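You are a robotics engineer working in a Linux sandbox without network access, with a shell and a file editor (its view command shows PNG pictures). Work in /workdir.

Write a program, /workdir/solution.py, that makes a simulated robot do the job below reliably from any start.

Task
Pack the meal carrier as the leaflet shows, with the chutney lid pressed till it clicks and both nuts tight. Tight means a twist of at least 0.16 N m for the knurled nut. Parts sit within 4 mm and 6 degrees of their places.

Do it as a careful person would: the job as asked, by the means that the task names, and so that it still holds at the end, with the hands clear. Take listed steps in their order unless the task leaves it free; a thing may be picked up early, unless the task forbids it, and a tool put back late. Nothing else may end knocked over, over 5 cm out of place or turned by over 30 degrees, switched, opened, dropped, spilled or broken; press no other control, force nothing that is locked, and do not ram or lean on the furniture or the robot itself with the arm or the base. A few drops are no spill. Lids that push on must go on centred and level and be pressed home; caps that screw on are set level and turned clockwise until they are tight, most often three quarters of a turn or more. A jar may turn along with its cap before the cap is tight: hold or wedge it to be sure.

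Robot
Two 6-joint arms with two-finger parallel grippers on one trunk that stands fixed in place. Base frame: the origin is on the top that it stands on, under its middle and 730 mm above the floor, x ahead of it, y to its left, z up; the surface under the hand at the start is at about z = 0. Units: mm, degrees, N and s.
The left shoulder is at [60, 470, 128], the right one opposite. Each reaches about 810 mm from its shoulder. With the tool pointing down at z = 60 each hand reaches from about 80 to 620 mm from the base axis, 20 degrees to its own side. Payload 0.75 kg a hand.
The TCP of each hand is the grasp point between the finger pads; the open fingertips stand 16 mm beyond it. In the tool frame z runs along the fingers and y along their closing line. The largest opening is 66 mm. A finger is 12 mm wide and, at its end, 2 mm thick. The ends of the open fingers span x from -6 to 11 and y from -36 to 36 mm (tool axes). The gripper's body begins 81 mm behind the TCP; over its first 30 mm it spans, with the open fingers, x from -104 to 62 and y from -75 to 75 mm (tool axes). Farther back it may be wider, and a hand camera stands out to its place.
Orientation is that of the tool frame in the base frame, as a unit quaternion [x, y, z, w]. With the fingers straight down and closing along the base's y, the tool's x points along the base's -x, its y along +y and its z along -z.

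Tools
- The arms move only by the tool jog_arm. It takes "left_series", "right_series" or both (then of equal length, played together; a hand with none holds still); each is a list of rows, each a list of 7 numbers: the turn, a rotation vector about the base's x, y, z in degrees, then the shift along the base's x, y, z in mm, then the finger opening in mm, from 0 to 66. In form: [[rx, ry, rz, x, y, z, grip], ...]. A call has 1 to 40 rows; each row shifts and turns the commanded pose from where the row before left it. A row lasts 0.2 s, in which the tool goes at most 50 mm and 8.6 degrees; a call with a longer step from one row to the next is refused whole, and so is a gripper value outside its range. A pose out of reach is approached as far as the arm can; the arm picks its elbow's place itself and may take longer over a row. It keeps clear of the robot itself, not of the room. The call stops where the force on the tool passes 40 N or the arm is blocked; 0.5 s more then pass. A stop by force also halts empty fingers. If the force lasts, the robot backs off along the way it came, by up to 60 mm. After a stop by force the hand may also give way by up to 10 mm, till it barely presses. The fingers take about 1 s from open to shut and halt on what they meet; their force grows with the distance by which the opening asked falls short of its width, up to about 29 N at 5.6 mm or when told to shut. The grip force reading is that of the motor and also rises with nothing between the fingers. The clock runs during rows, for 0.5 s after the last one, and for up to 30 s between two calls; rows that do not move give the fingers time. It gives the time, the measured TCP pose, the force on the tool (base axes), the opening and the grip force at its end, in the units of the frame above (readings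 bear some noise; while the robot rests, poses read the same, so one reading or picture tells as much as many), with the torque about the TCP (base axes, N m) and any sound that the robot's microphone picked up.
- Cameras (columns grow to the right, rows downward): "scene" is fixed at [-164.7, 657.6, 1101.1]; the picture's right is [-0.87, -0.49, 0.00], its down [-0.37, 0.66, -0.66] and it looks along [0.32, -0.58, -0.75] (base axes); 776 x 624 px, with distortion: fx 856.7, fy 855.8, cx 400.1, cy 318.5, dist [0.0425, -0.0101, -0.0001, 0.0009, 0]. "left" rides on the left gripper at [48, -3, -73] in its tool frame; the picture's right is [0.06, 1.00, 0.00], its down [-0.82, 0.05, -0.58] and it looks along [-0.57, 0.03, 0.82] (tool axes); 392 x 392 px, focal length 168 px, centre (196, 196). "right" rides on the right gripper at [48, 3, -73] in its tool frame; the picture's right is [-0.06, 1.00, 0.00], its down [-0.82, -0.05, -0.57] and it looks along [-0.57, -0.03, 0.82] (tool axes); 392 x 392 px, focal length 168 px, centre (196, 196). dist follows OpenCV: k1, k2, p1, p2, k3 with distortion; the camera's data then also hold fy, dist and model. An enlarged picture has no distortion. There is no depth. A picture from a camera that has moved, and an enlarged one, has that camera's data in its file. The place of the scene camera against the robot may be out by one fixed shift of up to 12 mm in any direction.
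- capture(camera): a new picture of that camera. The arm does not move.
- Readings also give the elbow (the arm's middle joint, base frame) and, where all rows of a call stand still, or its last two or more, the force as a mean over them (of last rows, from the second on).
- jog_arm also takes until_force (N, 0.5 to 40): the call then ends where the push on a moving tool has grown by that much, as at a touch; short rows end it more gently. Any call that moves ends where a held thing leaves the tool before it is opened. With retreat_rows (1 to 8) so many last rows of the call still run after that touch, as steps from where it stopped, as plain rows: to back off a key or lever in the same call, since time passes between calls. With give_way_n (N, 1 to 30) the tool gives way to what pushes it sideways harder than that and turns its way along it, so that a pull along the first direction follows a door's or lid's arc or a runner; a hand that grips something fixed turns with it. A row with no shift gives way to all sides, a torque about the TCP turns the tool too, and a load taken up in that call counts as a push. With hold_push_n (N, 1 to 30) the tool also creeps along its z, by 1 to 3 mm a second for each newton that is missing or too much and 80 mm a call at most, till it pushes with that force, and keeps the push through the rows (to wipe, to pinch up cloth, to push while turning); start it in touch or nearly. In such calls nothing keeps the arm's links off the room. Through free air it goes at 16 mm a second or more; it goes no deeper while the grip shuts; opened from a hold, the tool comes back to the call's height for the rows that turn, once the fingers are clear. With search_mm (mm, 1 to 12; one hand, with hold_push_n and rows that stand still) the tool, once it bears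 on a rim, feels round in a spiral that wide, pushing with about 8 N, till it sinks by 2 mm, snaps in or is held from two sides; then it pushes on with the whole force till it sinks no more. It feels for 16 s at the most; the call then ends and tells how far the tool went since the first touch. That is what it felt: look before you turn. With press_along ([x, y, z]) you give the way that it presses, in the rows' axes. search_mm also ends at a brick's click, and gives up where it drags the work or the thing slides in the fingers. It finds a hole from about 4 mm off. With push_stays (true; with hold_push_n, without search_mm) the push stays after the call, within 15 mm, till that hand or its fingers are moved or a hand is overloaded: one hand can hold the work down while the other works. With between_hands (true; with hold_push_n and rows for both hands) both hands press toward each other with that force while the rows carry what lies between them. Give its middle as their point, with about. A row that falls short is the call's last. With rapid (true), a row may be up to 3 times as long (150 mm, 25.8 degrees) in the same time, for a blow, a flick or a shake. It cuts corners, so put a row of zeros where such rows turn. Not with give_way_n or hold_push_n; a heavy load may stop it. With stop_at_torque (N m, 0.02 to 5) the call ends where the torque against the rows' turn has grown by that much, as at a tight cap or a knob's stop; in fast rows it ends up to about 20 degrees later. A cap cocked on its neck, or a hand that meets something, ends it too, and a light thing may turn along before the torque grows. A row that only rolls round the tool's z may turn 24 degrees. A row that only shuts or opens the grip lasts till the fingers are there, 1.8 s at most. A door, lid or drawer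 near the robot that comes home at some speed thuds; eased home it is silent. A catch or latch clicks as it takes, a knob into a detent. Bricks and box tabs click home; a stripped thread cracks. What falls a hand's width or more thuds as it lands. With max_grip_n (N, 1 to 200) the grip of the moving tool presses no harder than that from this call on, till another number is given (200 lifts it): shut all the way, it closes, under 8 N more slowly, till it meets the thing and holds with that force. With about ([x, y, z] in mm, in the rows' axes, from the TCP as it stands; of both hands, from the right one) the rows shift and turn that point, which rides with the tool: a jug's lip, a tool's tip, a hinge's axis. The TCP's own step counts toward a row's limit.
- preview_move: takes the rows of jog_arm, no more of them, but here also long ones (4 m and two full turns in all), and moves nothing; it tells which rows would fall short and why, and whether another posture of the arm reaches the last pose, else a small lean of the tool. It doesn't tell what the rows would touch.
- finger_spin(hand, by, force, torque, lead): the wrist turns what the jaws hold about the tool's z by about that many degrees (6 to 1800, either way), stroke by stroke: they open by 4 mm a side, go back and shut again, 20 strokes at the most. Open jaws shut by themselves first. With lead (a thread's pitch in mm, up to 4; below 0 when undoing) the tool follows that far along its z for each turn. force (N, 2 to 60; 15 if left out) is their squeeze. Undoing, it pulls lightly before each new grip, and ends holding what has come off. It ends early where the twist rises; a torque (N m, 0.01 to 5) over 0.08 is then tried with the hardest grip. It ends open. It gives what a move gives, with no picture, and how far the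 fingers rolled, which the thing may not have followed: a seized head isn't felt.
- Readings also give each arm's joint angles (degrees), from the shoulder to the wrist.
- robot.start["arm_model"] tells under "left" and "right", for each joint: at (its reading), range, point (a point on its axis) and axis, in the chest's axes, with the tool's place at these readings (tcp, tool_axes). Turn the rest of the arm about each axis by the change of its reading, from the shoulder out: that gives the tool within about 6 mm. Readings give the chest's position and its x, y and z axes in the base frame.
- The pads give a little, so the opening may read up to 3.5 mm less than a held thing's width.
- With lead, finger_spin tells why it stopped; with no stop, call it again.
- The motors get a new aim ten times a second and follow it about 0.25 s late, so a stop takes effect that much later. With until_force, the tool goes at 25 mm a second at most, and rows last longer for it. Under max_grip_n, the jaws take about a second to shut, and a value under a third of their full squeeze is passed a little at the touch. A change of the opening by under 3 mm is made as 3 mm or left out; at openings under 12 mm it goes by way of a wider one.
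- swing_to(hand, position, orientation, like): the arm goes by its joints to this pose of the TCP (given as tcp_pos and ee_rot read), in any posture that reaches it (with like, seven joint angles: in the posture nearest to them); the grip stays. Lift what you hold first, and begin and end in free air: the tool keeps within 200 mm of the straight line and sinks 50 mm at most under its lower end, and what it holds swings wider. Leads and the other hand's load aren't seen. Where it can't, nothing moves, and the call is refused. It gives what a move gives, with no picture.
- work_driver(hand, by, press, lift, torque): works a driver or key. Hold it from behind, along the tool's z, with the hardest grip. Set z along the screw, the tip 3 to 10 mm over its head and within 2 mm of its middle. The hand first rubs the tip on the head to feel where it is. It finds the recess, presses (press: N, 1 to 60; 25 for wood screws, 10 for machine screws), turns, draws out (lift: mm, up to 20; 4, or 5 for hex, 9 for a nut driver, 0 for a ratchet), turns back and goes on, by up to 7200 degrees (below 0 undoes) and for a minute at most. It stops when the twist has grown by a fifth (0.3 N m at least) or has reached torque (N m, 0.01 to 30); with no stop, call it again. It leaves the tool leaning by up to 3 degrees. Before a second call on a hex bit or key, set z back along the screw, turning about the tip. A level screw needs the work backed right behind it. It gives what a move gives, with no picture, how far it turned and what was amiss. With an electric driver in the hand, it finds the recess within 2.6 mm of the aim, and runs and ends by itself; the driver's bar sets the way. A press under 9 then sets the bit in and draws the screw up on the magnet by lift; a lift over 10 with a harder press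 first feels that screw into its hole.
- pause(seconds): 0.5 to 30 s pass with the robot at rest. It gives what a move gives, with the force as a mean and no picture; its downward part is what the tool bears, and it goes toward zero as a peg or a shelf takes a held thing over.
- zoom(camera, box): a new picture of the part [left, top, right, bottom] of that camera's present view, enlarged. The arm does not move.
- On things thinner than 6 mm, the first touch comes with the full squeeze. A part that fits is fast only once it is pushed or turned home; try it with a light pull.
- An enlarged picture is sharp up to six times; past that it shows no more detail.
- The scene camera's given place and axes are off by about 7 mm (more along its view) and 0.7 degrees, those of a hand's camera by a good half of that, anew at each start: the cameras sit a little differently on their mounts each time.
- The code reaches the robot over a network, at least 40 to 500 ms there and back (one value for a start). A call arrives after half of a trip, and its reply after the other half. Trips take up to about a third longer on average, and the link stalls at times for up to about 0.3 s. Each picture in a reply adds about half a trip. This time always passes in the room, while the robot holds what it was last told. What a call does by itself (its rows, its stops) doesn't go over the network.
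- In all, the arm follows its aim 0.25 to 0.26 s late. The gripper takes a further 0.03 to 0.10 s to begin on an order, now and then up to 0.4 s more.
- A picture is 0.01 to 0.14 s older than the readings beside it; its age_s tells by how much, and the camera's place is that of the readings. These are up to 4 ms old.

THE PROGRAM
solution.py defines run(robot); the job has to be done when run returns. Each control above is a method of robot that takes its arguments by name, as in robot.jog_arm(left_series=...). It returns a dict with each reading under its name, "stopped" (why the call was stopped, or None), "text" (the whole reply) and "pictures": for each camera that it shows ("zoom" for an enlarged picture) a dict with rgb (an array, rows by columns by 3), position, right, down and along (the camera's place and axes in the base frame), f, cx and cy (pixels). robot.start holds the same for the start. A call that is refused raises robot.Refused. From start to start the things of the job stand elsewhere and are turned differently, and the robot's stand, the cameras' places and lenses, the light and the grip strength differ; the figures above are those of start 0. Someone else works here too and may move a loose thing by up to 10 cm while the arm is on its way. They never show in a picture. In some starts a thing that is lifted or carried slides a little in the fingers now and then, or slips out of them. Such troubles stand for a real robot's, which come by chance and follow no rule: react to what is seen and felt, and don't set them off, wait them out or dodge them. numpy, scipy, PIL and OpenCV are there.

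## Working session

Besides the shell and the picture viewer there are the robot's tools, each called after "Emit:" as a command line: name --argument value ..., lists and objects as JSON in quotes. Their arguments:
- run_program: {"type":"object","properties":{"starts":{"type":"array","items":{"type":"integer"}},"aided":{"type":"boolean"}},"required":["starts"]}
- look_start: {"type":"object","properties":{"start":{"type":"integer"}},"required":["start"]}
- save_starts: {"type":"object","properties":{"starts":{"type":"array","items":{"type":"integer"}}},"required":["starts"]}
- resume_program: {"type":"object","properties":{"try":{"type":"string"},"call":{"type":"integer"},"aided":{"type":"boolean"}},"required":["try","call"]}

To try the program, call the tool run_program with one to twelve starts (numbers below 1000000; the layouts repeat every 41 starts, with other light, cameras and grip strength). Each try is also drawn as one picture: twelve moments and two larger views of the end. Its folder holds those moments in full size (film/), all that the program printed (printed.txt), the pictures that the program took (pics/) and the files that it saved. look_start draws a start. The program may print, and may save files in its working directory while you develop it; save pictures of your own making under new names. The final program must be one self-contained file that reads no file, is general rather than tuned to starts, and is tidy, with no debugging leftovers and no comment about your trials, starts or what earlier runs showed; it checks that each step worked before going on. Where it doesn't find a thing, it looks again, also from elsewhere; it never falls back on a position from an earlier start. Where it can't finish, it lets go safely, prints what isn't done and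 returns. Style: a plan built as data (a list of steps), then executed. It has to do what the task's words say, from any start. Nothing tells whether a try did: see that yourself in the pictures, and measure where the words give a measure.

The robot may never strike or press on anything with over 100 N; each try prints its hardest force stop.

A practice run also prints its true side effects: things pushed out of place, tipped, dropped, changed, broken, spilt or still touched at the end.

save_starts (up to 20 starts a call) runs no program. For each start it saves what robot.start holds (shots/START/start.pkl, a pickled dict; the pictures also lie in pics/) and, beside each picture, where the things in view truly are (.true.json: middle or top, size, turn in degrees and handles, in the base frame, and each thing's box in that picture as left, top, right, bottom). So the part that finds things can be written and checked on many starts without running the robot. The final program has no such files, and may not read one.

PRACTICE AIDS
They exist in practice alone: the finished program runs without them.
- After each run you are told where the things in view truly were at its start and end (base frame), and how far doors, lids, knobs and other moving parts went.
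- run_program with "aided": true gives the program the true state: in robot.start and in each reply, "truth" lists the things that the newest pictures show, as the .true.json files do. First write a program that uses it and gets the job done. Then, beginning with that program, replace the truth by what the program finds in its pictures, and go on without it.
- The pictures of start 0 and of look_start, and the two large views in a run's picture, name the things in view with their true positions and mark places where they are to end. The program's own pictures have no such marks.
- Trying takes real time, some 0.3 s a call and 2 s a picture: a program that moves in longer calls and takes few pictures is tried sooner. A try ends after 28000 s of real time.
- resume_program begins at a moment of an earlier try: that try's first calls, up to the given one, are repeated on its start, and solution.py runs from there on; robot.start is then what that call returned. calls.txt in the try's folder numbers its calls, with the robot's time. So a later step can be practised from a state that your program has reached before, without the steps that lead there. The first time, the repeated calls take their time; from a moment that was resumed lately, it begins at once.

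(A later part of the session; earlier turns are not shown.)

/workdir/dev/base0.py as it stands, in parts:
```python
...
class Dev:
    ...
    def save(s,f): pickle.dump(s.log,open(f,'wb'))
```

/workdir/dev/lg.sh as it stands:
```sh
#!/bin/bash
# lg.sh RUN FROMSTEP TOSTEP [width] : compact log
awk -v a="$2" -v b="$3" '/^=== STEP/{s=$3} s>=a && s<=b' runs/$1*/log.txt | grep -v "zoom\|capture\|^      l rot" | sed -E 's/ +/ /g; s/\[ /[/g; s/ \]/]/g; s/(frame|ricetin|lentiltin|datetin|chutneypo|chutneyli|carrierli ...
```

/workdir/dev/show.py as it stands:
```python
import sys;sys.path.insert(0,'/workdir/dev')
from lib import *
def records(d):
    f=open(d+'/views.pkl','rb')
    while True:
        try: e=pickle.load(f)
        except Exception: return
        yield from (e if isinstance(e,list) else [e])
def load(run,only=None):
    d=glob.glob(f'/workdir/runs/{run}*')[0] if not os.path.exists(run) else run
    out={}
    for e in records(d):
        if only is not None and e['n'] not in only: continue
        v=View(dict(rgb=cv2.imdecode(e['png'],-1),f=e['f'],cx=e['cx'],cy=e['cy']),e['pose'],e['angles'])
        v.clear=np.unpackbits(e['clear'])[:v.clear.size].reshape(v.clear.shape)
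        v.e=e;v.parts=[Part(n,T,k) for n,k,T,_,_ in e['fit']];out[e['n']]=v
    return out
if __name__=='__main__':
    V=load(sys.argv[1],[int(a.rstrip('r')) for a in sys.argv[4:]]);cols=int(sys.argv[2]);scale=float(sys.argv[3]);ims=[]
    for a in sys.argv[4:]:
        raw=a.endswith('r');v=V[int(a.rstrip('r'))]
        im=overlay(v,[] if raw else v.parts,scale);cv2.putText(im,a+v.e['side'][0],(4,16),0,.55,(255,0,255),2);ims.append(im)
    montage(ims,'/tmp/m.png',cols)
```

Emit:
run_program --starts '[140,141,142,143,144,145,146,147,148,149,150,151]' --aided true

```text
start 140: the program ran to its end; ended at 1489 s after 696 calls; force stops 0; side effects: none; picture: runs/037_start140/film.png
truly, at the start (base frame, mm): meal carrier frame middle [365.0, -76.0, 84.0], turned -92.0 degrees; rice meal tin middle [239.0, 240.0, 25.0], turned -83.0 degrees; lentil meal tin middle [237.0, -374.0, 25.0], turned -92.0 degrees; date meal tin middle [387.0, 258.0, 25.0], turned -83.0 degrees; chutney pot middle [324.0, 114.0, 17.0], turned -83.0 degrees; meal carrier lid middle [371.0, -377.0, 12.0], turned -92.0 degrees; carrying handle middle [466.0, -365.0, 28.0], turned -92.0 degrees; carrier spoon middle [429.0, 122.0, 67.0], turned -83.0 degrees; chutney lid middle [225.0, 103.0, 12.0], turned -83.0 degrees; knurled nut middle [245.0, -239.0, 12.0], turned -92.0 degrees; knurled nut middle [345.0, -242.0, 12.0], turned -92.0 degrees; carrier parts tray middle [332.0, -341.0, 6.0], turned -92.0 degrees; meal tin tray middle [317.0, 214.0, 17.0], turned -83.0 degrees; meal carrier leaflet middle [624.0, -72.0, 133.0], turned -88.0 degrees
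truly, at the end (base frame, mm): meal carrier frame middle [229.0, -30.0, 84.0], turned 178.0 degrees; rice meal tin middle [229.0, -42.0, 26.0], turned -2.0 degrees; lentil meal tin middle [229.0, -42.0, 68.0], turned 178.0 degrees; date meal tin middle [229.0, -43.0, 110.0], turned -2.0 degrees; meal carrier lid middle [228.0, -43.0, 139.0], turned -2.0 degrees; carrying handle middle [229.0, -44.0, 171.0], turned 179.0 degrees; carrier spoon middle [231.0, 29.0, 68.0], turned 177.0 degrees; knurled nut middle [157.0, -41.0, 160.0], turned -148.0 degrees; knurled nut middle [301.0, -45.0, 160.0], turned 154.0 degrees; meal tin tray middle [317.0, 214.0, 17.0], turned -83.0 degrees; carrier parts tray middle [332.0, -341.0, 6.0], turned -92.0 degrees
put on rice tin: the left arm was stopped (stopped in row 6 (left hand): the held thing left the tool; the commanded pose is now the measured one)
The meal carrier is packed.
calls 696 pics 235 cpu 197

start 141: the program ran to its end; ended at 1215 s after 611 calls; force stops 0; side effects: none; picture: runs/037_start141/film.png
truly, at the start (base frame, mm): meal carrier frame middle [376.0, -69.0, 84.0], turned -70.0 degrees; rice meal tin middle [232.0, 242.0, 25.0], turned -81.0 degrees; lentil meal tin middle [248.0, -374.0, 25.0], turned -88.0 degrees; date meal tin middle [381.0, 265.0, 25.0], turned -81.0 degrees; chutney pot middle [323.0, 119.0, 17.0], turned -81.0 degrees; meal carrier lid middle [382.0, -369.0, 12.0], turned -88.0 degrees; carrying handle middle [475.0, -349.0, 28.0], turned -88.0 degrees; carrier spoon middle [427.0, 130.0, 67.0], turned -81.0 degrees; chutney lid middle [224.0, 104.0, 12.0], turned -81.0 degrees; knurled nut middle [246.0, -239.0, 12.0], turned -88.0 degrees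; knurled nut middle [346.0, -235.0, 12.0], turned -88.0 degrees; carrier parts tray middle [340.0, -335.0, 6.0], turned -88.0 degrees; meal tin tray middle [312.0, 219.0, 17.0], turned -81.0 degrees; meal carrier leaflet middle [617.0, -70.0, 133.0], turned -90.0 degrees
truly, at the end (base frame, mm): meal carrier frame middle [219.0, -25.0, 84.0], turned -180.0 degrees; rice meal tin middle [218.0, -38.0, 26.0], turned 0.0 degrees; lentil meal tin middle [219.0, -38.0, 68.0], turned -180.0 degrees; date meal tin middle [219.0, -39.0, 110.0], turned 0.0 degrees; meal carrier lid middle [218.0, -39.0, 139.0], turned 0.0 degrees; carrying handle middle [219.0, -39.0, 171.0], turned 180.0 degrees; carrier spoon middle [220.0, 33.0, 68.0], turned 179.0 degrees; knurled nut middle [291.0, -39.0, 160.0], turned -140.0 degrees; knurled nut middle [147.0, -39.0, 160.0], turned -141.0 degrees; meal tin tray middle [312.0, 219.0, 17.0], turned -81.0 degrees; carrier parts tray middle [340.0, -335.0, 6.0], turned -88.0 degrees
The meal carrier is packed.
calls 611 pics 211 cpu 193

start 142: the program ran to its end; ended at 1094 s after 623 calls; force stops 0; side effects: none; picture: runs/037_start142/film.png
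truly, at the start (base frame, mm): meal carrier frame middle [357.0, -75.0, 84.0], turned -87.0 degrees; rice meal tin middle [253.0, 233.0, 25.0], turned -86.0 degrees; lentil meal tin middle [244.0, -374.0, 25.0], turned -87.0 degrees; date meal tin middle [402.0, 244.0, 25.0], turned -86.0 degrees; chutney pot middle [332.0, 103.0, 17.0], turned -86.0 degrees; meal carrier lid middle [378.0, -366.0, 12.0], turned -87.0 degrees; carrying handle middle [471.0, -346.0, 28.0], turned -87.0 degrees; carrier spoon middle [437.0, 106.0, 67.0], turned -86.0 degrees; chutney lid middle [232.0, 96.0, 12.0], turned -86.0 degrees; knurled nut middle [241.0, -239.0, 12.0], turned -87.0 degrees; knurled nut middle [341.0, -233.0, 12.0], turned -87.0 degrees; meal tin tray middle [330.0, 203.0, 17.0], turned -86.0 degrees; carrier parts tray middle [336.0, -333.0, 6.0], turned -87.0 degrees; meal carrier leaflet middle [620.0, -35.0, 133.0], turned -91.0 degrees
truly, at the end (base frame, mm): meal carrier frame middle [226.0, -31.0, 84.0], turned -180.0 degrees; rice meal tin middle [225.0, -44.0, 26.0], turned 0.0 degrees; lentil meal tin middle [226.0, -44.0, 68.0], turned 180.0 degrees; date meal tin middle [225.0, -44.0, 110.0], turned 0.0 degrees; meal carrier lid middle [227.0, -44.0, 139.0], turned 1.0 degrees; carrying handle middle [225.0, -44.0, 171.0], turned -179.0 degrees; carrier spoon middle [226.0, 28.0, 68.0], turned 179.0 degrees; knurled nut middle [298.0, -44.0, 160.0], turned -139.0 degrees; knurled nut middle [154.0, -45.0, 160.0], turned -140.0 degrees; meal tin tray middle [330.0, 203.0, 17.0], turned -86.0 degrees; carrier parts tray middle [336.0, -333.0, 6.0], turned -87.0 degrees
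The meal carrier is packed.
calls 623 pics 220 cpu 199

start 143: the program ran to its end; ended at 1122 s after 664 calls; force stops 0; side effects: none; picture: runs/037_start143/film.png
truly, at the start (base frame, mm): meal carrier frame middle [354.0, -68.0, 84.0], turned -82.0 degrees; rice meal tin middle [241.0, 234.0, 25.0], turned -87.0 degrees; lentil meal tin middle [231.0, -366.0, 25.0], turned -95.0 degrees; date meal tin middle [391.0, 242.0, 25.0], turned -87.0 degrees; chutney pot middle [318.0, 103.0, 17.0], turned -87.0 degrees; meal carrier lid middle [365.0, -377.0, 12.0], turned -95.0 degrees; carrying handle middle [460.0, -370.0, 28.0], turned -95.0 degrees; carrier spoon middle [423.0, 103.0, 67.0], turned -87.0 degrees; chutney lid middle [218.0, 97.0, 12.0], turned -87.0 degrees; knurled nut middle [247.0, -232.0, 12.0], turned -95.0 degrees; knurled nut middle [346.0, -240.0, 12.0], turned -95.0 degrees; meal tin tray middle [318.0, 203.0, 17.0], turned -87.0 degrees; meal carrier leaflet middle [629.0, -30.0, 133.0], turned -92.0 degrees; carrier parts tray middle [328.0, -339.0, 6.0], turned -95.0 degrees
truly, at the end (base frame, mm): meal carrier frame middle [225.0, -32.0, 84.0], turned -179.0 degrees; rice meal tin middle [225.0, -45.0, 26.0], turned 1.0 degrees; lentil meal tin middle [225.0, -45.0, 68.0], turned -180.0 degrees; date meal tin middle [225.0, -47.0, 110.0], turned 1.0 degrees; meal carrier lid middle [225.0, -46.0, 139.0], turned 0.0 degrees; carrying handle middle [226.0, -44.0, 171.0], turned -179.0 degrees; carrier spoon middle [224.0, 24.0, 68.0], turned -179.0 degrees; knurled nut middle [153.0, -46.0, 160.0], turned -171.0 degrees; knurled nut middle [297.0, -45.0, 160.0], turned -148.0 degrees; meal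 tin tray middle [318.0, 203.0, 17.0], turned -87.0 degrees; carrier parts tray middle [328.0, -339.0, 6.0], turned -95.0 degrees
The meal carrier is packed.
calls 664 pics 223 cpu 190

start 144: the program ran to its end; ended at 1174 s after 691 calls; force stops 0; side effects: none; picture: runs/037_start144/film.png
truly, at the start (base frame, mm): meal carrier frame middle [369.0, -50.0, 84.0], turned -105.0 degrees; rice meal tin middle [251.0, 248.0, 25.0], turned -91.0 degrees; lentil meal tin middle [248.0, -351.0, 25.0], turned -91.0 degrees; date meal tin middle [401.0, 245.0, 25.0], turned -91.0 degrees; chutney pot middle [318.0, 112.0, 17.0], turned -91.0 degrees; meal carrier lid middle [382.0, -353.0, 12.0], turned -91.0 degrees; carrying handle middle [476.0, -339.0, 28.0], turned -91.0 degrees; carrier spoon middle [423.0, 104.0, 67.0], turned -91.0 degrees; chutney lid middle [218.0, 114.0, 12.0], turned -91.0 degrees; knurled nut middle [254.0, -216.0, 12.0], turned -91.0 degrees; knurled nut middle [354.0, -218.0, 12.0], turned -91.0 degrees; meal tin tray middle [325.0, 212.0, 17.0], turned -91.0 degrees; meal carrier leaflet middle [634.0, -59.0, 133.0], turned -90.0 degrees; carrier parts tray middle [342.0, -317.0, 6.0], turned -91.0 degrees
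truly, at the end (base frame, mm): meal carrier frame middle [236.0, -33.0, 84.0], turned -177.0 degrees; rice meal tin middle [237.0, -45.0, 26.0], turned 3.0 degrees; lentil meal tin middle [236.0, -46.0, 68.0], turned -178.0 degrees; date meal tin middle [236.0, -48.0, 110.0], turned 2.0 degrees; meal carrier lid middle [238.0, -47.0, 139.0], turned 3.0 degrees; carrying handle middle [236.0, -47.0, 171.0], turned -178.0 degrees; carrier spoon middle [231.0, 26.0, 68.0], turned -175.0 degrees; knurled nut middle [309.0, -43.0, 160.0], turned -138.0 degrees; knurled nut middle [165.0, -50.0, 160.0], turned -138.0 degrees; meal tin tray middle [325.0, 212.0, 17.0], turned -91.0 degrees; carrier parts tray middle [342.0, -317.0, 6.0], turned -91.0 degrees
The meal carrier is packed.
calls 691 pics 231 cpu 206

start 145: the program ran to its end; ended at 1052 s after 621 calls; force stops 0; side effects: none; picture: runs/037_start145/film.png
truly, at the start (base frame, mm): meal carrier frame middle [357.0, -62.0, 84.0], turned -98.0 degrees; rice meal tin middle [241.0, 246.0, 25.0], turned -92.0 degrees; lentil meal tin middle [241.0, -356.0, 25.0], turned -91.0 degrees; date meal tin middle [391.0, 239.0, 25.0], turned -92.0 degrees; chutney pot middle [305.0, 108.0, 17.0], turned -92.0 degrees; meal carrier lid middle [375.0, -359.0, 12.0], turned -91.0 degrees; carrying handle middle [470.0, -346.0, 28.0], turned -91.0 degrees; carrier spoon middle [410.0, 98.0, 67.0], turned -92.0 degrees; chutney lid middle [205.0, 112.0, 12.0], turned -92.0 degrees; knurled nut middle [248.0, -222.0, 12.0], turned -91.0 degrees; knurled nut middle [348.0, -223.0, 12.0], turned -91.0 degrees; carrier parts tray middle [336.0, -323.0, 6.0], turned -91.0 degrees; meal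 tin tray middle [314.0, 207.0, 17.0], turned -92.0 degrees; meal carrier leaflet middle [624.0, -56.0, 133.0], turned -87.0 degrees
truly, at the end (base frame, mm): meal carrier frame middle [227.0, -30.0, 84.0], turned 180.0 degrees; rice meal tin middle [227.0, -44.0, 26.0], turned 0.0 degrees; lentil meal tin middle [227.0, -45.0, 68.0], turned 180.0 degrees; date meal tin middle [227.0, -45.0, 110.0], turned 0.0 degrees; meal carrier lid middle [228.0, -43.0, 139.0], turned 0.0 degrees; carrying handle middle [227.0, -44.0, 171.0], turned 180.0 degrees; carrier spoon middle [227.0, 29.0, 68.0], turned 177.0 degrees; knurled nut middle [155.0, -44.0, 160.0], turned -140.0 degrees; knurled nut middle [299.0, -44.0, 160.0], turned -143.0 degrees; meal tin tray middle [314.0, 208.0, 17.0], turned -92.0 degrees; carrier parts tray middle [336.0, -323.0, 6.0], turned -91.0 degrees
The meal carrier is packed.
calls 621 pics 211 cpu 192

start 146: the program ran to its end; ended at 1167 s after 664 calls; force stops 0; side effects: none; picture: runs/037_start146/film.png
truly, at the start (base frame, mm): meal carrier frame middle [347.0, -62.0, 84.0], turned -81.0 degrees; rice meal tin middle [246.0, 247.0, 25.0], turned -86.0 degrees; lentil meal tin middle [244.0, -364.0, 25.0], turned -91.0 degrees; date meal tin middle [396.0, 258.0, 25.0], turned -86.0 degrees; chutney pot middle [325.0, 118.0, 17.0], turned -86.0 degrees; meal carrier lid middle [378.0, -367.0, 12.0], turned -91.0 degrees; carrying handle middle [472.0, -355.0, 28.0], turned -91.0 degrees; carrier spoon middle [430.0, 120.0, 67.0], turned -86.0 degrees; chutney lid middle [225.0, 111.0, 12.0], turned -86.0 degrees; knurled nut middle [251.0, -229.0, 12.0], turned -91.0 degrees; knurled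 nut middle [351.0, -232.0, 12.0], turned -91.0 degrees; carrier parts tray middle [339.0, -331.0, 6.0], turned -91.0 degrees; meal carrier leaflet middle [618.0, -85.0, 133.0], turned -91.0 degrees
truly, at the end (base frame, mm): meal carrier frame middle [228.0, -28.0, 84.0], turned -179.0 degrees; rice meal tin middle [227.0, -41.0, 26.0], turned 2.0 degrees; lentil meal tin middle [228.0, -42.0, 68.0], turned -179.0 degrees; date meal tin middle [228.0, -42.0, 110.0], turned 1.0 degrees; meal carrier lid middle [229.0, -42.0, 139.0], turned 1.0 degrees; carrying handle middle [228.0, -42.0, 171.0], turned -179.0 degrees; carrier spoon middle [227.0, 31.0, 68.0], turned 180.0 degrees; knurled nut middle [300.0, -40.0, 160.0], turned 159.0 degrees; knurled nut middle [157.0, -43.0, 160.0], turned -145.0 degrees; meal tin tray middle [323.0, 218.0, 17.0], turned -86.0 degrees; carrier parts tray middle [339.0, -331.0, 6.0], turned -91.0 degrees; meal carrier leaflet middle [618.0, -85.0, 133.0], turned -91.0 degrees
The meal carrier is packed.
calls 664 pics 227 cpu 191

start 147: the program ran to its end; ended at 1101 s after 656 calls; force stops 0; side effects: none; picture: runs/037_start147/film.png
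truly, at the start (base frame, mm): meal carrier frame middle [355.0, -66.0, 84.0], turned -70.0 degrees; rice meal tin middle [263.0, 245.0, 25.0], turned -93.0 degrees; lentil meal tin middle [246.0, -375.0, 25.0], turned -90.0 degrees; date meal tin middle [413.0, 237.0, 25.0], turned -93.0 degrees; chutney pot middle [326.0, 107.0, 17.0], turned -93.0 degrees; meal carrier lid middle [380.0, -375.0, 12.0], turned -90.0 degrees; carrying handle middle [474.0, -360.0, 28.0], turned -90.0 degrees; carrier spoon middle [430.0, 96.0, 67.0], turned -93.0 degrees; chutney lid middle [226.0, 112.0, 12.0], turned -93.0 degrees; knurled nut middle [250.0, -240.0, 12.0], turned -90.0 degrees; knurled nut middle [350.0, -240.0, 12.0], turned -90.0 degrees; meal tin tray middle [336.0, 206.0, 17.0], turned -93.0 degrees; carrier parts tray middle [340.0, -340.0, 6.0], turned -90.0 degrees; meal carrier leaflet middle [620.0, -39.0, 133.0], turned -88.0 degrees
truly, at the end (base frame, mm): meal carrier frame middle [227.0, -26.0, 84.0], turned -178.0 degrees; rice meal tin middle [227.0, -39.0, 26.0], turned -178.0 degrees; lentil meal tin middle [228.0, -38.0, 68.0], turned -178.0 degrees; date meal tin middle [226.0, -38.0, 110.0], turned 2.0 degrees; meal carrier lid middle [228.0, -39.0, 139.0], turned 2.0 degrees; carrying handle middle [227.0, -38.0, 171.0], turned -178.0 degrees; carrier spoon middle [225.0, 33.0, 68.0], turned -179.0 degrees; knurled nut middle [155.0, -42.0, 160.0], turned 162.0 degrees; knurled nut middle [299.0, -36.0, 160.0], turned -158.0 degrees; meal tin tray middle [336.0, 206.0, 17.0], turned -93.0 degrees; carrier parts tray middle [340.0, -340.0, 6.0], turned -90.0 degrees
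put on rice tin: the left arm was stopped (stopped in row 5 (left hand): the held thing left the tool; the commanded pose is now the measured one)
The meal carrier is packed.
calls 656 pics 225 cpu 211

start 148: the program ran to its end; ended at 1189 s after 712 calls; force stops 0; side effects: none; picture: runs/037_start148/film.png
truly, at the start (base frame, mm): meal carrier frame middle [354.0, -67.0, 84.0], turned -105.0 degrees; rice meal tin middle [268.0, 239.0, 25.0], turned -93.0 degrees; lentil meal tin middle [246.0, -375.0, 25.0], turned -90.0 degrees; date meal tin middle [418.0, 232.0, 25.0], turned -93.0 degrees; chutney pot middle [332.0, 101.0, 17.0], turned -93.0 degrees; meal carrier lid middle [380.0, -375.0, 12.0], turned -90.0 degrees; carrying handle middle [474.0, -360.0, 28.0], turned -90.0 degrees; carrier spoon middle [436.0, 91.0, 67.0], turned -93.0 degrees; chutney lid middle [232.0, 106.0, 12.0], turned -93.0 degrees; knurled nut middle [250.0, -240.0, 12.0], turned -90.0 degrees; knurled nut middle [350.0, -240.0, 12.0], turned -90.0 degrees; carrier parts tray middle [340.0, -340.0, 6.0], turned -90.0 degrees; meal carrier leaflet middle [623.0, -69.0, 133.0], turned -90.0 degrees
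truly, at the end (base frame, mm): meal carrier frame middle [239.0, -41.0, 84.0], turned 178.0 degrees; rice meal tin middle [239.0, -55.0, 26.0], turned -1.0 degrees; lentil meal tin middle [238.0, -54.0, 68.0], turned 177.0 degrees; date meal tin middle [238.0, -55.0, 110.0], turned -2.0 degrees; meal carrier lid middle [239.0, -54.0, 139.0], turned -2.0 degrees; carrying handle middle [238.0, -53.0, 171.0], turned 178.0 degrees; carrier spoon middle [241.0, 18.0, 68.0], turned 176.0 degrees; knurled nut middle [166.0, -52.0, 160.0], turned -134.0 degrees; knurled nut middle [310.0, -57.0, 160.0], turned -137.0 degrees; meal tin tray middle [341.0, 201.0, 17.0], turned -93.0 degrees; carrier parts tray middle [340.0, -340.0, 6.0], turned -90.0 degrees; meal carrier leaflet middle [623.0, -69.0, 133.0], turned -90.0 degrees
set out frame: the frame does not stand where it was put
The meal carrier is packed.
calls 712 pics 234 cpu 195

start 149: the program ran to its end; ended at 1289 s after 585 calls; force stops 0; side effects: none; picture: runs/037_start149/film.png
truly, at the start (base frame, mm): meal carrier frame middle [347.0, -65.0, 84.0], turned -101.0 degrees; rice meal tin middle [222.0, 240.0, 25.0], turned -81.0 degrees; lentil meal tin middle [241.0, -369.0, 25.0], turned -90.0 degrees; date meal tin middle [370.0, 264.0, 25.0], turned -81.0 degrees; chutney pot middle [313.0, 118.0, 17.0], turned -81.0 degrees; meal carrier lid middle [375.0, -369.0, 12.0], turned -90.0 degrees; carrying handle middle [469.0, -354.0, 28.0], turned -90.0 degrees; chutney lid middle [214.0, 102.0, 12.0], turned -81.0 degrees; knurled nut middle [245.0, -234.0, 12.0], turned -90.0 degrees; knurled nut middle [345.0, -234.0, 12.0], turned -90.0 degrees; carrier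 parts tray middle [335.0, -334.0, 6.0], turned -90.0 degrees; meal tin tray middle [302.0, 217.0, 17.0], turned -81.0 degrees; meal carrier leaflet middle [612.0, -62.0, 133.0], turned -92.0 degrees
truly, at the end (base frame, mm): meal carrier frame middle [237.0, -31.0, 84.0], turned -179.0 degrees; rice meal tin middle [236.0, -44.0, 26.0], turned 1.0 degrees; lentil meal tin middle [237.0, -43.0, 68.0], turned -179.0 degrees; date meal tin middle [236.0, -45.0, 110.0], turned 0.0 degrees; meal carrier lid middle [237.0, -44.0, 139.0], turned 1.0 degrees; carrying handle middle [237.0, -45.0, 171.0], turned -179.0 degrees; carrier spoon middle [236.0, 27.0, 68.0], turned 178.0 degrees; knurled nut middle [309.0, -44.0, 160.0], turned -133.0 degrees; knurled nut middle [165.0, -46.0, 160.0], turned -136.0 degrees; meal tin tray middle [302.0, 217.0, 17.0], turned -81.0 degrees; carrier parts tray middle [335.0, -334.0, 6.0], turned -90.0 degrees; meal carrier leaflet middle [612.0, -62.0, 133.0], turned -92.0 degrees
The meal carrier is packed.
calls 585 pics 209 cpu 194

start 150: the program ran to its end; ended at 1161 s after 638 calls; force stops 0; side effects: none; picture: runs/037_start150/film.png
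truly, at the start (base frame, mm): meal carrier frame middle [355.0, -17.0, 84.0], turned -92.0 degrees; rice meal tin middle [265.0, 305.0, 25.0], turned -90.0 degrees; lentil meal tin middle [249.0, -322.0, 25.0], turned -90.0 degrees; date meal tin middle [415.0, 305.0, 25.0], turned -90.0 degrees; chutney pot middle [335.0, 170.0, 17.0], turned -90.0 degrees; meal carrier lid middle [383.0, -322.0, 12.0], turned -90.0 degrees; carrying handle middle [477.0, -307.0, 28.0], turned -90.0 degrees; carrier spoon middle [440.0, 165.0, 67.0], turned -90.0 degrees; chutney lid middle [235.0, 170.0, 12.0], turned -90.0 degrees; knurled nut middle [253.0, -187.0, 12.0], turned -90.0 degrees; knurled nut middle [353.0, -187.0, 12.0], turned -90.0 degrees; carrier parts tray middle [343.0, -287.0, 6.0], turned -90.0 degrees; meal tin tray middle [340.0, 270.0, 17.0], turned -90.0 degrees; meal carrier leaflet middle [615.0, 25.0, 133.0], turned -91.0 degrees
truly, at the end (base frame, mm): meal carrier frame middle [229.0, -29.0, 84.0], turned 180.0 degrees; rice meal tin middle [229.0, -41.0, 26.0], turned 0.0 degrees; lentil meal tin middle [228.0, -42.0, 68.0], turned 180.0 degrees; date meal tin middle [229.0, -42.0, 110.0], turned 0.0 degrees; meal carrier lid middle [230.0, -42.0, 139.0], turned 0.0 degrees; carrying handle middle [229.0, -42.0, 171.0], turned 180.0 degrees; carrier spoon middle [230.0, 29.0, 68.0], turned 177.0 degrees; knurled nut middle [157.0, -42.0, 160.0], turned -114.0 degrees; knurled nut middle [301.0, -43.0, 160.0], turned -161.0 degrees; carrier parts tray middle [343.0, -287.0, 6.0], turned -90.0 degrees; meal tin tray middle [340.0, 270.0, 17.0], turned -90.0 degrees; meal carrier leaflet middle [615.0, 25.0, 133.0], turned -91.0 degrees
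The meal carrier is packed.
calls 638 pics 213 cpu 199

start 151: the program ran to its end; ended at 1190 s after 625 calls; force stops 0; side effects: none; picture: runs/037_start151/film.png
truly, at the start (base frame, mm): meal carrier frame middle [370.0, -63.0, 84.0], turned -111.0 degrees; rice meal tin middle [265.0, 255.0, 25.0], turned -90.0 degrees; lentil meal tin middle [246.0, -375.0, 25.0], turned -90.0 degrees; date meal tin middle [415.0, 255.0, 25.0], turned -90.0 degrees; chutney pot middle [335.0, 120.0, 17.0], turned -90.0 degrees; meal carrier lid middle [380.0, -375.0, 12.0], turned -90.0 degrees; carrying handle middle [474.0, -360.0, 28.0], turned -90.0 degrees; carrier spoon middle [440.0, 115.0, 67.0], turned -90.0 degrees; chutney lid middle [235.0, 120.0, 12.0], turned -90.0 degrees; knurled nut middle [250.0, -240.0, 12.0], turned -90.0 degrees; knurled nut middle [350.0, -240.0, 12.0], turned -90.0 degrees; meal tin tray middle [340.0, 220.0, 17.0], turned -90.0 degrees; carrier parts tray middle [340.0, -340.0, 6.0], turned -90.0 degrees; meal carrier leaflet middle [622.0, -49.0, 133.0], turned -92.0 degrees
truly, at the end (base frame, mm): meal carrier frame middle [221.0, -28.0, 84.0], turned 179.0 degrees; rice meal tin middle [220.0, -41.0, 26.0], turned -1.0 degrees; lentil meal tin middle [221.0, -41.0, 68.0], turned 179.0 degrees; date meal tin middle [220.0, -42.0, 110.0], turned -1.0 degrees; meal carrier lid middle [222.0, -42.0, 139.0], turned -1.0 degrees; carrying handle middle [221.0, -41.0, 171.0], turned 179.0 degrees; carrier spoon middle [222.0, 31.0, 68.0], turned 179.0 degrees; knurled nut middle [292.0, -43.0, 160.0], turned -145.0 degrees; knurled nut middle [148.0, -40.0, 160.0], turned -139.0 degrees;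 meal tin tray middle [340.0, 220.0, 17.0], turned -90.0 degrees; carrier parts tray middle [340.0, -340.0, 6.0], turned -90.0 degrees
The meal carrier is packed.
calls 625 pics 223 cpu 190
```

```bash
cd /workdir && dev/lg.sh 037_start148 2 2 210 | head -70
```

```text
=== STEP 2 set out frame from call 18 cpu 68 wall 375 rss 293
 #19 t=97 l 26 [305, 225.9, 264.5] F [1.1, -1.7, -0.3] w 66.0 0.0 
grip frame [285.1 -39. 38.] tilt [0. 0.] yaw -103.5 crowding 0.00 effort 0.59
 #20 t=101 r 17 [299.8, -40.3, 192.7] F [0.6, 2.5, 0.6] w 66.0 0.0 
locate frame True r:fr.89/380 rot [0. 0. -0.] mm [0.2 -1. -0.6] at [354.6 -59.6 -0.6] tilt [0. 0.] yaw -103.5
 #22 t=104 r 12 [296.8, -44.3, 68.4] F [1.1, 1.7, -1.2] w 45.1 0.0 
 #23 t=106 r 5 [297.4, -42.6, 70.2] F [-0.1, -0.5, -0.6] w 45.1 0.1 
reach 2 calls within 2 miss [-0.5 0. 0.3 1.9] lean 0.2
locate frame True r:fr.85/222 rot [0. 0. -0.] mm [0.9 0.3 0.3] at [355.6 -59.4 -0.3] tilt [0. 0.] yaw -103.5
 #25 t=108 r 7 [296.2, -45.2, 35.7] F [-0.9, -2.4, 0.6] w 45.1 0.0 
 #26 t=109 r 4 [299.1, -41.1, 36.8] F [0.2, 0.7, -0.9] w 45.1 0.0 
 #27 t=110 r 3 [298.9, -41.6, 36.8] F [1.4, 1.3, -0.6] w 45.1 0.0 
reach 3 calls within 1.2 miss [0.4 -1. -0.3 0.7] lean 0.9
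locate frame True r:fr.80/210 rot [0. 0. -0.1] mm [0.1 -0.3 -0.1] at [355.6 -59.6 -0.4] tilt [0. 0.] yaw -103.6
reach 0 calls within 1.2 miss [0.3 -0.9 -0.5 0.6] lean 0.9
 #29 t=112 r 2 {'max_grip_n': 200} [298.1, -41.1, 36.7] F [0, 0, 0.1] w 18.2 28.6 [0.25, -0.05, 0.06]
 #30 t=117 r 22 [249.9, 19.3, 59.5] F [3.8, 5.7, -1.1] w 17.0 27.9 
 #31 t=119 r 4 [246.9, 22.2, 59.3] F [3.6, 2.2, 1.3] w 17.0 28.3 
 #32 t=120 r 13 {'until_force': 12} [246.3, 23, 59.5] F [-1.6, -6, -4.2] w 16.8 28.1 STOP stopped in row 6 (right hand): the force on the tool changed by as much as was asked; the commanded pose now lies on the
 #33 t=122 r 13 {'until_force': 12} [246.2, 23.1, 59.3] F [-1.1, -5.1, -3.6] w 16.8 28.0 STOP stopped in row 5 (right hand): the force on the tool changed by as much as was asked; the commanded pose now lies on
 #34 t=123 r 2 {'max_grip_n': 200} [245.6, 23.2, 59.2] F [-0.5, -1.7, 0.1] w 26.9 0.1 [0.01, -0.1, 0.02]
 #35 t=126 r 13 [247.3, 25.2, 127.6] F [1.2, 5.5, 2] w 26.9 0.0 
 #36 t=134 r 35 [235.6, -206.8, 272.5] F [-0.6, -1.1, -0.9] w 66.0 0.1 
 #37 t=141 l 30 [229.2, 113.9, 264] F [-0.2, -0.8, -1.1] w 66.0 0.1 
TROUBLE Trouble('the frame does not stand where it was put')
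RECOVER
 #40 t=143 r 3 [235.9, -205.9, 270.6] F [-2, -1.3, -1.6] w 66.0 0.1 
detect frame 1 True 2.4s [257.6 -42.2 0.] tilt [0. 0.] yaw -157.5 err [-13. 9.] 2
 #42 t=149 r 16 [273.3, -40.9, 223] F [1.3, 3.1, 0.9] w 66.0 0.0 
 #44 t=152 r 7 [269.6, -144.7, 230] F [1.3, 1.6, 1.2] w 66.0 0.0 
evidence frame 487 [257.3 -43.7 0.3] tilt [0. 0.] yaw -157.6 [([266, -39, 84], 0, -159.0)]
=== STEP 2 set out frame from call 45 cpu 74 wall 486 rss 293
 #46 t=160 l 30 [305, 227.5, 266.8] F [1.6, -2.3, 1.3] w 66.0 0.0 
grip frame [232.6 24. 38.3] tilt [0. 0.] yaw -157.6 crowding 0.00 effort 0.67
 #47 t=164 r 16 [246.5, 23.3, 195.8] F [-2, -7.3, -3] w 66.0 0.2 
locate frame True r:fr.92/379 rot [0. 0. 0.1] mm [0.8 0.1 -1.1] at [258.1 -43.5 -0.8] tilt [0. 0.] yaw -157.5
 #49 t=167 r 12 [244.1, 20.7, 66.8] F [0.1, 1.2, -0.9] w 44.9 0.0 
 #50 t=168 r 3 [245.3, 24.3, 74.3] F [1, 2.4, 0.6] w 44.9 0.1 
 #51 t=169 r 4 [245.7, 21.6, 68.5] F [-0.9, -0.9, -1.7] w 44.9 0.1 
 #52 t=171 r 4 [246.1, 24.2, 70.4] F [1.1, 3.7, -1] w 44.9 0.2 
reach 4 calls within 2 miss [0.1 -0.1 -0.8 1.6] lean 0.2
locate frame True r:fr.84/216 rot [0. 0. 0.] mm [0.5 0.4 0.7] at [258.6 -43.1 -0.] tilt [0. 0.] yaw -157.4
 #54 t=173 r 7 [244.8, 23.5, 35.5] F [0, -0.3, -0.3] w 44.9 0.0 
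 #55 t=174 r 4 [246.6, 23.8, 35.9] F [1.1, -0.5, -1.1] w 44.9 0.0 
reach 2 calls within 1.2 miss [0.2 -0.5 0.1 1.9] lean 0.4
locate frame True r:fr.83/209 rot [0. 0. -0.1] mm [0.3 0. -0.1] at [258.9 -43.1 -0.1] tilt [0. 0.] yaw -157.5
reach 0 calls within 1.2 miss [0.1 -0.1 0.1 1.8] lean 0.4
 #57 t=176 r 2 {'max_grip_n': 200} [246.5, 23.9, 36] F [0.9, 1.7, -0.1] w 18.2 28.1 [0.1, 0.01, 0.04]
 #58 t=178 r 10 [237.6, 24.1, 54.1] F [-0.3, -1.9, -6.5] w 18.2 27.3 
 #59 t=180 r 4 [240, 24.9, 54.6] F [2.7, 6.7, -5.2] w 18.2 27.9 
 #60 t=183 r 12 {'until_force': 12} [240.7, 25.9, 40.6] F [-1, 1, -3.9] w 18.2 27.9 [0.17, 0.01, -0.04]
 #61 t=184 r 6 {'until_force': 12} [241.1, 26.6, 36.3] F [-0.3, 0.3, -1.4] w 18.2 27.9 STOP stopped in row 5 (right hand): the force on the tool changed by as much as was asked; the commanded pose now lies on t
 #62 t=186 r 2 {'max_grip_n': 200} [241.2, 26.4, 36.3] F [0.4, 1.8, -0.2] w 27.1 0.1 [0.07, 0.04, -0.02]
 #63 t=189 r 13 [241.7, 26.9, 103.3] F [1.8, 6.6, 1.1] w 27.1 0.1 
 #64 t=197 r 36 [268.5, -208.3, 271.4] F [-0.9, -0.6, -0.8] w 66.0 0.0 
 #65 t=203 l 30 [228.9, 114, 265.7] F [1.5, -2.4, -0.4] w 66.0 0.1 
```

```bash
cd /workdir && for d in runs/037_start*; do echo -n "$d snap=$(grep -c -i 'snap' $d/log.txt) crack=$(grep -c -i 'crack' $d/log.txt) thud=$(grep -c -i 'thud' $d/log.txt) "; grep -i "^tighten\|^torque" $d/log.txt | cut -c1-90 | tr '\n' '|'; echo; done
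```

```text
runs/037_start140 snap=1 crack=0 thud=0 torque 0.180 yaw -121.1 w 26.3|torque 0.250 yaw -124.0 w 26.3|torque 0.207 yaw -127.1 w 26.3|torque 0.270 yaw -129.9 w 26.3|torque 0.297 yaw -132.8 w 26.3|torque 0.157 yaw -123.0 w 26.6|torque 0.177 yaw -125.3 w 26.6|torque 0.203 yaw -128.4 w 26.6|torque 0.230 yaw -131.3 w 26.6|torque 0.260 yaw -134.3 w 26.6|torque 0.270 yaw -137.2 w 26.6|torque 0.320 yaw -140.0 w 26.6|
runs/037_start141 snap=1 crack=0 thud=0 torque 0.143 yaw -121.1 w 26.8|torque 0.167 yaw -124.0 w 26.8|torque 0.203 yaw -127.0 w 26.8|torque 0.220 yaw -129.5 w 26.8|torque 0.270 yaw -132.7 w 26.8|torque 0.307 yaw -135.3 w 26.8|torque 0.110 yaw -122.3 w 26.8|torque 0.147 yaw -125.0 w 26.8|torque 0.187 yaw -128.1 w 26.8|torque 0.210 yaw -130.8 w 26.8|torque 0.240 yaw -133.4 w 26.8|torque 0.260 yaw -136.4 w 26.8|torque 0.290 yaw -139.3 w 26.8|
runs/037_start142 snap=1 crack=0 thud=0 torque 0.173 yaw -120.4 w 26.6|torque 0.200 yaw -123.1 w 26.6|torque 0.227 yaw -126.1 w 26.6|torque 0.267 yaw -128.6 w 26.6|torque 0.300 yaw -131.7 w 26.6|torque 0.157 yaw -121.2 w 26.9|torque 0.193 yaw -124.1 w 26.9|torque 0.213 yaw -127.1 w 26.9|torque 0.250 yaw -130.1 w 26.9|torque 0.263 yaw -133.0 w 26.9|torque 0.303 yaw -135.9 w 26.9|
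runs/037_start143 snap=1 crack=0 thud=0 torque 0.137 yaw -120.3 w 26.4|torque 0.170 yaw -122.8 w 26.4|torque 0.217 yaw -125.9 w 26.2|torque 0.233 yaw -128.8 w 26.2|torque 0.240 yaw -131.7 w 26.2|torque 0.310 yaw -134.2 w 26.2|torque 0.153 yaw -122.1 w 26.4|torque 0.190 yaw -124.8 w 26.4|torque 0.220 yaw -127.6 w 26.4|torque 0.240 yaw -130.7 w 26.4|torque 0.297 yaw -133.1 w 26.4|
runs/037_start144 snap=1 crack=0 thud=0 torque 0.153 yaw -119.7 w 26.9|torque 0.193 yaw -122.2 w 26.9|torque 0.213 yaw -125.0 w 26.9|torque 0.257 yaw -128.1 w 26.9|torque 0.220 yaw -131.1 w 26.9|torque 0.227 yaw -134.2 w 26.9|torque 0.253 yaw -136.7 w 26.9|torque 0.217 yaw -140.3 w 26.9|torque 0.157 yaw -143.7 w 26.9|torque 0.137 yaw -118.9 w 26.5|torque 0.210 yaw -121.4 w 26.5|torque 0.233 yaw -124.6 w 26.5|torque 0.290 yaw -127.2 w 26.5|
runs/037_start145 snap=1 crack=0 thud=0 torque 0.117 yaw -120.8 w 26.5|torque 0.147 yaw -124.0 w 26.5|torque 0.190 yaw -126.4 w 26.5|torque 0.227 yaw -129.5 w 26.5|torque 0.270 yaw -132.5 w 26.5|torque 0.290 yaw -135.2 w 26.5|torque 0.193 yaw -121.8 w 26.5|torque 0.223 yaw -124.4 w 26.5|torque 0.243 yaw -127.3 w 26.5|torque 0.297 yaw -130.1 w 26.5|
runs/037_start146 snap=1 crack=0 thud=0 torque 0.177 yaw -120.6 w 26.3|torque 0.213 yaw -123.4 w 26.3|torque 0.250 yaw -126.2 w 26.3|torque 0.297 yaw -128.8 w 26.3|torque 0.177 yaw -120.8 w 26.3|torque 0.183 yaw -123.6 w 26.3|torque 0.217 yaw -126.5 w 26.3|torque 0.267 yaw -129.6 w 26.5|torque 0.263 yaw -132.4 w 26.5|torque 0.303 yaw -134.9 w 26.5|
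runs/037_start147 snap=1 crack=0 thud=0 torque 0.143 yaw -121.2 w 26.6|torque 0.187 yaw -123.8 w 26.6|torque 0.190 yaw -126.9 w 26.6|torque 0.230 yaw -129.5 w 26.6|torque 0.257 yaw -132.6 w 26.6|torque 0.257 yaw -135.4 w 26.6|torque 0.207 yaw -138.6 w 26.6|torque 0.217 yaw -141.9 w 26.3|torque 0.303 yaw -144.4 w 26.3|torque 0.193 yaw -120.9 w 26.3|torque 0.250 yaw -123.8 w 26.3|torque 0.280 yaw -126.5 w 26.3|
runs/037_start148 snap=1 crack=0 thud=0 torque 0.163 yaw -122.0 w 26.9|torque 0.187 yaw -124.8 w 26.9|torque 0.207 yaw -127.4 w 26.9|torque 0.233 yaw -130.5 w 26.9|torque 0.257 yaw -133.3 w 26.9|torque 0.297 yaw -136.1 w 26.9|torque 0.173 yaw -122.2 w 26.9|torque 0.207 yaw -125.4 w 26.9|torque 0.240 yaw -128.5 w 26.9|torque 0.277 yaw -131.0 w 26.9|
runs/037_start149 snap=1 crack=0 thud=0 torque 0.207 yaw -120.6 w 26.7|torque 0.250 yaw -123.3 w 26.7|torque 0.267 yaw -126.2 w 26.7|torque 0.277 yaw -129.5 w 26.7|torque 0.193 yaw -120.9 w 26.4|torque 0.223 yaw -123.8 w 26.4|torque 0.273 yaw -126.2 w 26.4|
runs/037_start150 snap=1 crack=0 thud=0 torque 0.137 yaw -121.4 w 26.9|torque 0.150 yaw -124.3 w 26.9|torque 0.193 yaw -127.4 w 26.9|torque 0.183 yaw -130.2 w 26.7|torque 0.123 yaw -133.7 w 26.5|torque 0.233 yaw -120.9 w 26.7|torque 0.263 yaw -124.0 w 26.7|torque 0.297 yaw -126.5 w 26.7|torque 0.130 yaw -123.1 w 26.7|torque 0.197 yaw -126.1 w 26.7|torque 0.197 yaw -128.7 w 26.7|torque 0.250 yaw -131.7 w 26.7|torque 0.270 yaw -134.4 w 26.7|torque 0.310 yaw -137.0 w 26.7|
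runs/037_start151 snap=1 crack=0 thud=0 torque 0.150 yaw -121.3 w 26.3|torque 0.207 yaw -124.2 w 26.3|torque 0.233 yaw -126.8 w 26.3|torque 0.263 yaw -130.0 w 26.3|torque 0.270 yaw -132.9 w 26.3|torque 0.310 yaw -135.5 w 26.3|torque 0.203 yaw -123.2 w 26.3|torque 0.250 yaw -126.0 w 26.3|torque 0.273 yaw -128.8 w 26.3|
```

```bash
cd /workdir && grep -n "#2[89]\|#3[0-9] " runs/037_start148/log.txt | cut -c1-260; python dev/show.py 037_start148 4 1 28 38r 40r 43r; ls runs/037_start148/film; sed -n 1,400p src/40_arm.py | grep -n "def touch_down" -A16
```

```text
57: #28 capture right 
60: #29 t=112 jog r 2 {'max_grip_n': 200} [298.1, -41.1, 36.7] F [0.0, 0.0, 0.1] w 18.2 28.6   [0.25, -0.05, 0.06]
61: #30 t=117 jog r 22  [249.9, 19.3, 59.5] F [3.8, 5.7, -1.1] w 17.0 27.9   
62: #31 t=119 jog r 4  [246.9, 22.2, 59.3] F [3.6, 2.2, 1.3] w 17.0 28.3   
63: #32 t=120 jog r 13 {'until_force': 12} [246.3, 23.0, 59.5] F [-1.6, -6.0, -4.2] w 16.8 28.1 STOP stopped in row 6 (right hand): the force on the tool changed by as much as was asked; the commanded pose now lies on the row's line, as far along as the tool g
64: #33 t=122 jog r 13 {'until_force': 12} [246.2, 23.1, 59.3] F [-1.1, -5.1, -3.6] w 16.8 28.0 STOP stopped in row 5 (right hand): the force on the tool changed by as much as was asked; the commanded pose now lies on the row's line, as far along as the tool g
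65: #34 t=123 jog r 2 {'max_grip_n': 200} [245.6, 23.2, 59.2] F [-0.5, -1.7, 0.1] w 26.9 0.1   [0.01, -0.1, 0.02]
66: #35 t=126 jog r 13  [247.3, 25.2, 127.6] F [1.2, 5.5, 2.0] w 26.9 0.0   
67: #36 t=134 jog r 35  [235.6, -206.8, 272.5] F [-0.6, -1.1, -0.9] w 66.0 0.1   
68: #37 t=141 jog l 30  [229.2, 113.9, 264.0] F [-0.2, -0.8, -1.1] w 66.0 0.1   
69: #38 zoom right [116, 10, 270, 164] 
70: #39 zoom left [114, 16, 282, 184] 
476: #280 t=502 jog l 3  [233.8, -60.0, 138.7] F [1.0, -3.5, 0.1] w 35.6 13.7   
478: #281 zoom right [125, 24, 262, 161] 
479: #282 capture left 
483: #283 t=506 jog l 6  [234.4, -60.3, 126.5] F [0.9, -3.0, 0.9] w 35.6 12.7   
484: #284 zoom right [125, 24, 262, 161] 
485: #285 capture left 
489: #286 t=508 jog l 3  [233.0, -58.4, 126.2] F [-1.8, 4.3, -2.6] w 35.6 13.0   
490: #287 t=509 jog l 3  [233.0, -59.3, 126.8] F [-0.3, 1.3, -0.2] w 35.6 13.3   
491: #288 t=510 jog l 3  [233.0, -59.4, 127.0] F [-0.8, 1.5, -1.6] w 35.6 12.9   
493: #289 t=512 jog l 5  [233.9, -61.0, 123.8] F [0.4, 0.6, 2.1] w 35.6 12.8   
494: #290 zoom right [125, 24, 262, 161] 
495: #291 capture left 
499: #292 t=514 jog l 2 {'max_grip_n': 200} [234.0, -60.7, 123.9] F [1.2, -2.6, 1.4] w 44.6 0.1   [0.13, 0.06, -0.01]
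500: #293 t=516 jog l 6  [233.1, -60.2, 148.5] F [-1.3, 3.4, -1.9] w 44.6 0.1   
501: #294 t=520 jog l 14  [237.2, 99.8, 279.4] F [0.9, -1.1, 0.3] w 65.8 0.1   
502: #295 zoom right [125, 24, 262, 161] 
503: #296 zoom left [113, 0, 275, 162] 
509: #297 t=524 jog l 13  [224.3, 104.4, 146.7] F [-0.9, 0.7, -1.8] w 65.8 0.1   
510: #298 zoom left [147, 37, 245, 135] 
512: #299 t=527 jog l 9  [226.1, 102.8, 65.7] F [1.3, -1.9, -0.5] w 55.7 0.1   
00_0s.png
01_60s.png
02_117s.png
03_169s.png
04_214s.png
05_301s.png
06_384s.png
07_533s.png
08_666s.png
09_913s.png
10_1070s.png
11_1189s.png
214:    def touch_down(self, height):
215-        """Sets what the hand holds on the table, which is expected when the tool is at this height."""
216-        for _ in range(2):
217-            gap = self.pose[2, 3] - height
218-            if gap > 3:
219-                self.jog([np.r_[0, 0, 0, -2.5 * Z]] * min(int(gap / 2.5) + 5, 40), until_force=12)
220-
221-    def back_off(self, mm):
222-        self.go(backed(self.pose, mm), pace=10)
223-
224-    def placing(self, seat, height):
225-        """The tool pose that has the held part at this height over a seat of the carrier."""
226-        return self.carrier @ shift(z=height - seat[2, 3]) @ seat @ inv(self.hold)
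227-
228-    def torque(self):
229-        """The torque on the resting tool about the vertical, as a mean of several readings."""
230-        readings = [self.reply[self.side + "_ft_torque"][2]]Traceback (most recent call last):
  File "/workdir/dev/show.py", line 21, in <module>
    raw=a.endswith('r');v=V[int(a.rstrip('r'))]
                          ~^^^^^^^^^^^^^^^^^^^^
KeyError: 40
```

View /tmp/m.png

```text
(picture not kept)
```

```bash
cd /workdir && python dev/show.py 037_start148 4 1 28 38r 39r 41r && python - <<'E'
from PIL import Image
a=Image.open('/tmp/m.png');b=Image.open('/workdir/runs/037_start148/film/02_117s.png')
im=Image.new('RGB',(a.width,a.height+b.height));im.paste(a,(0,0));im.paste(b,(0,a.height));im.save('/tmp/m2.png')
E
```

```text
(no output)
```

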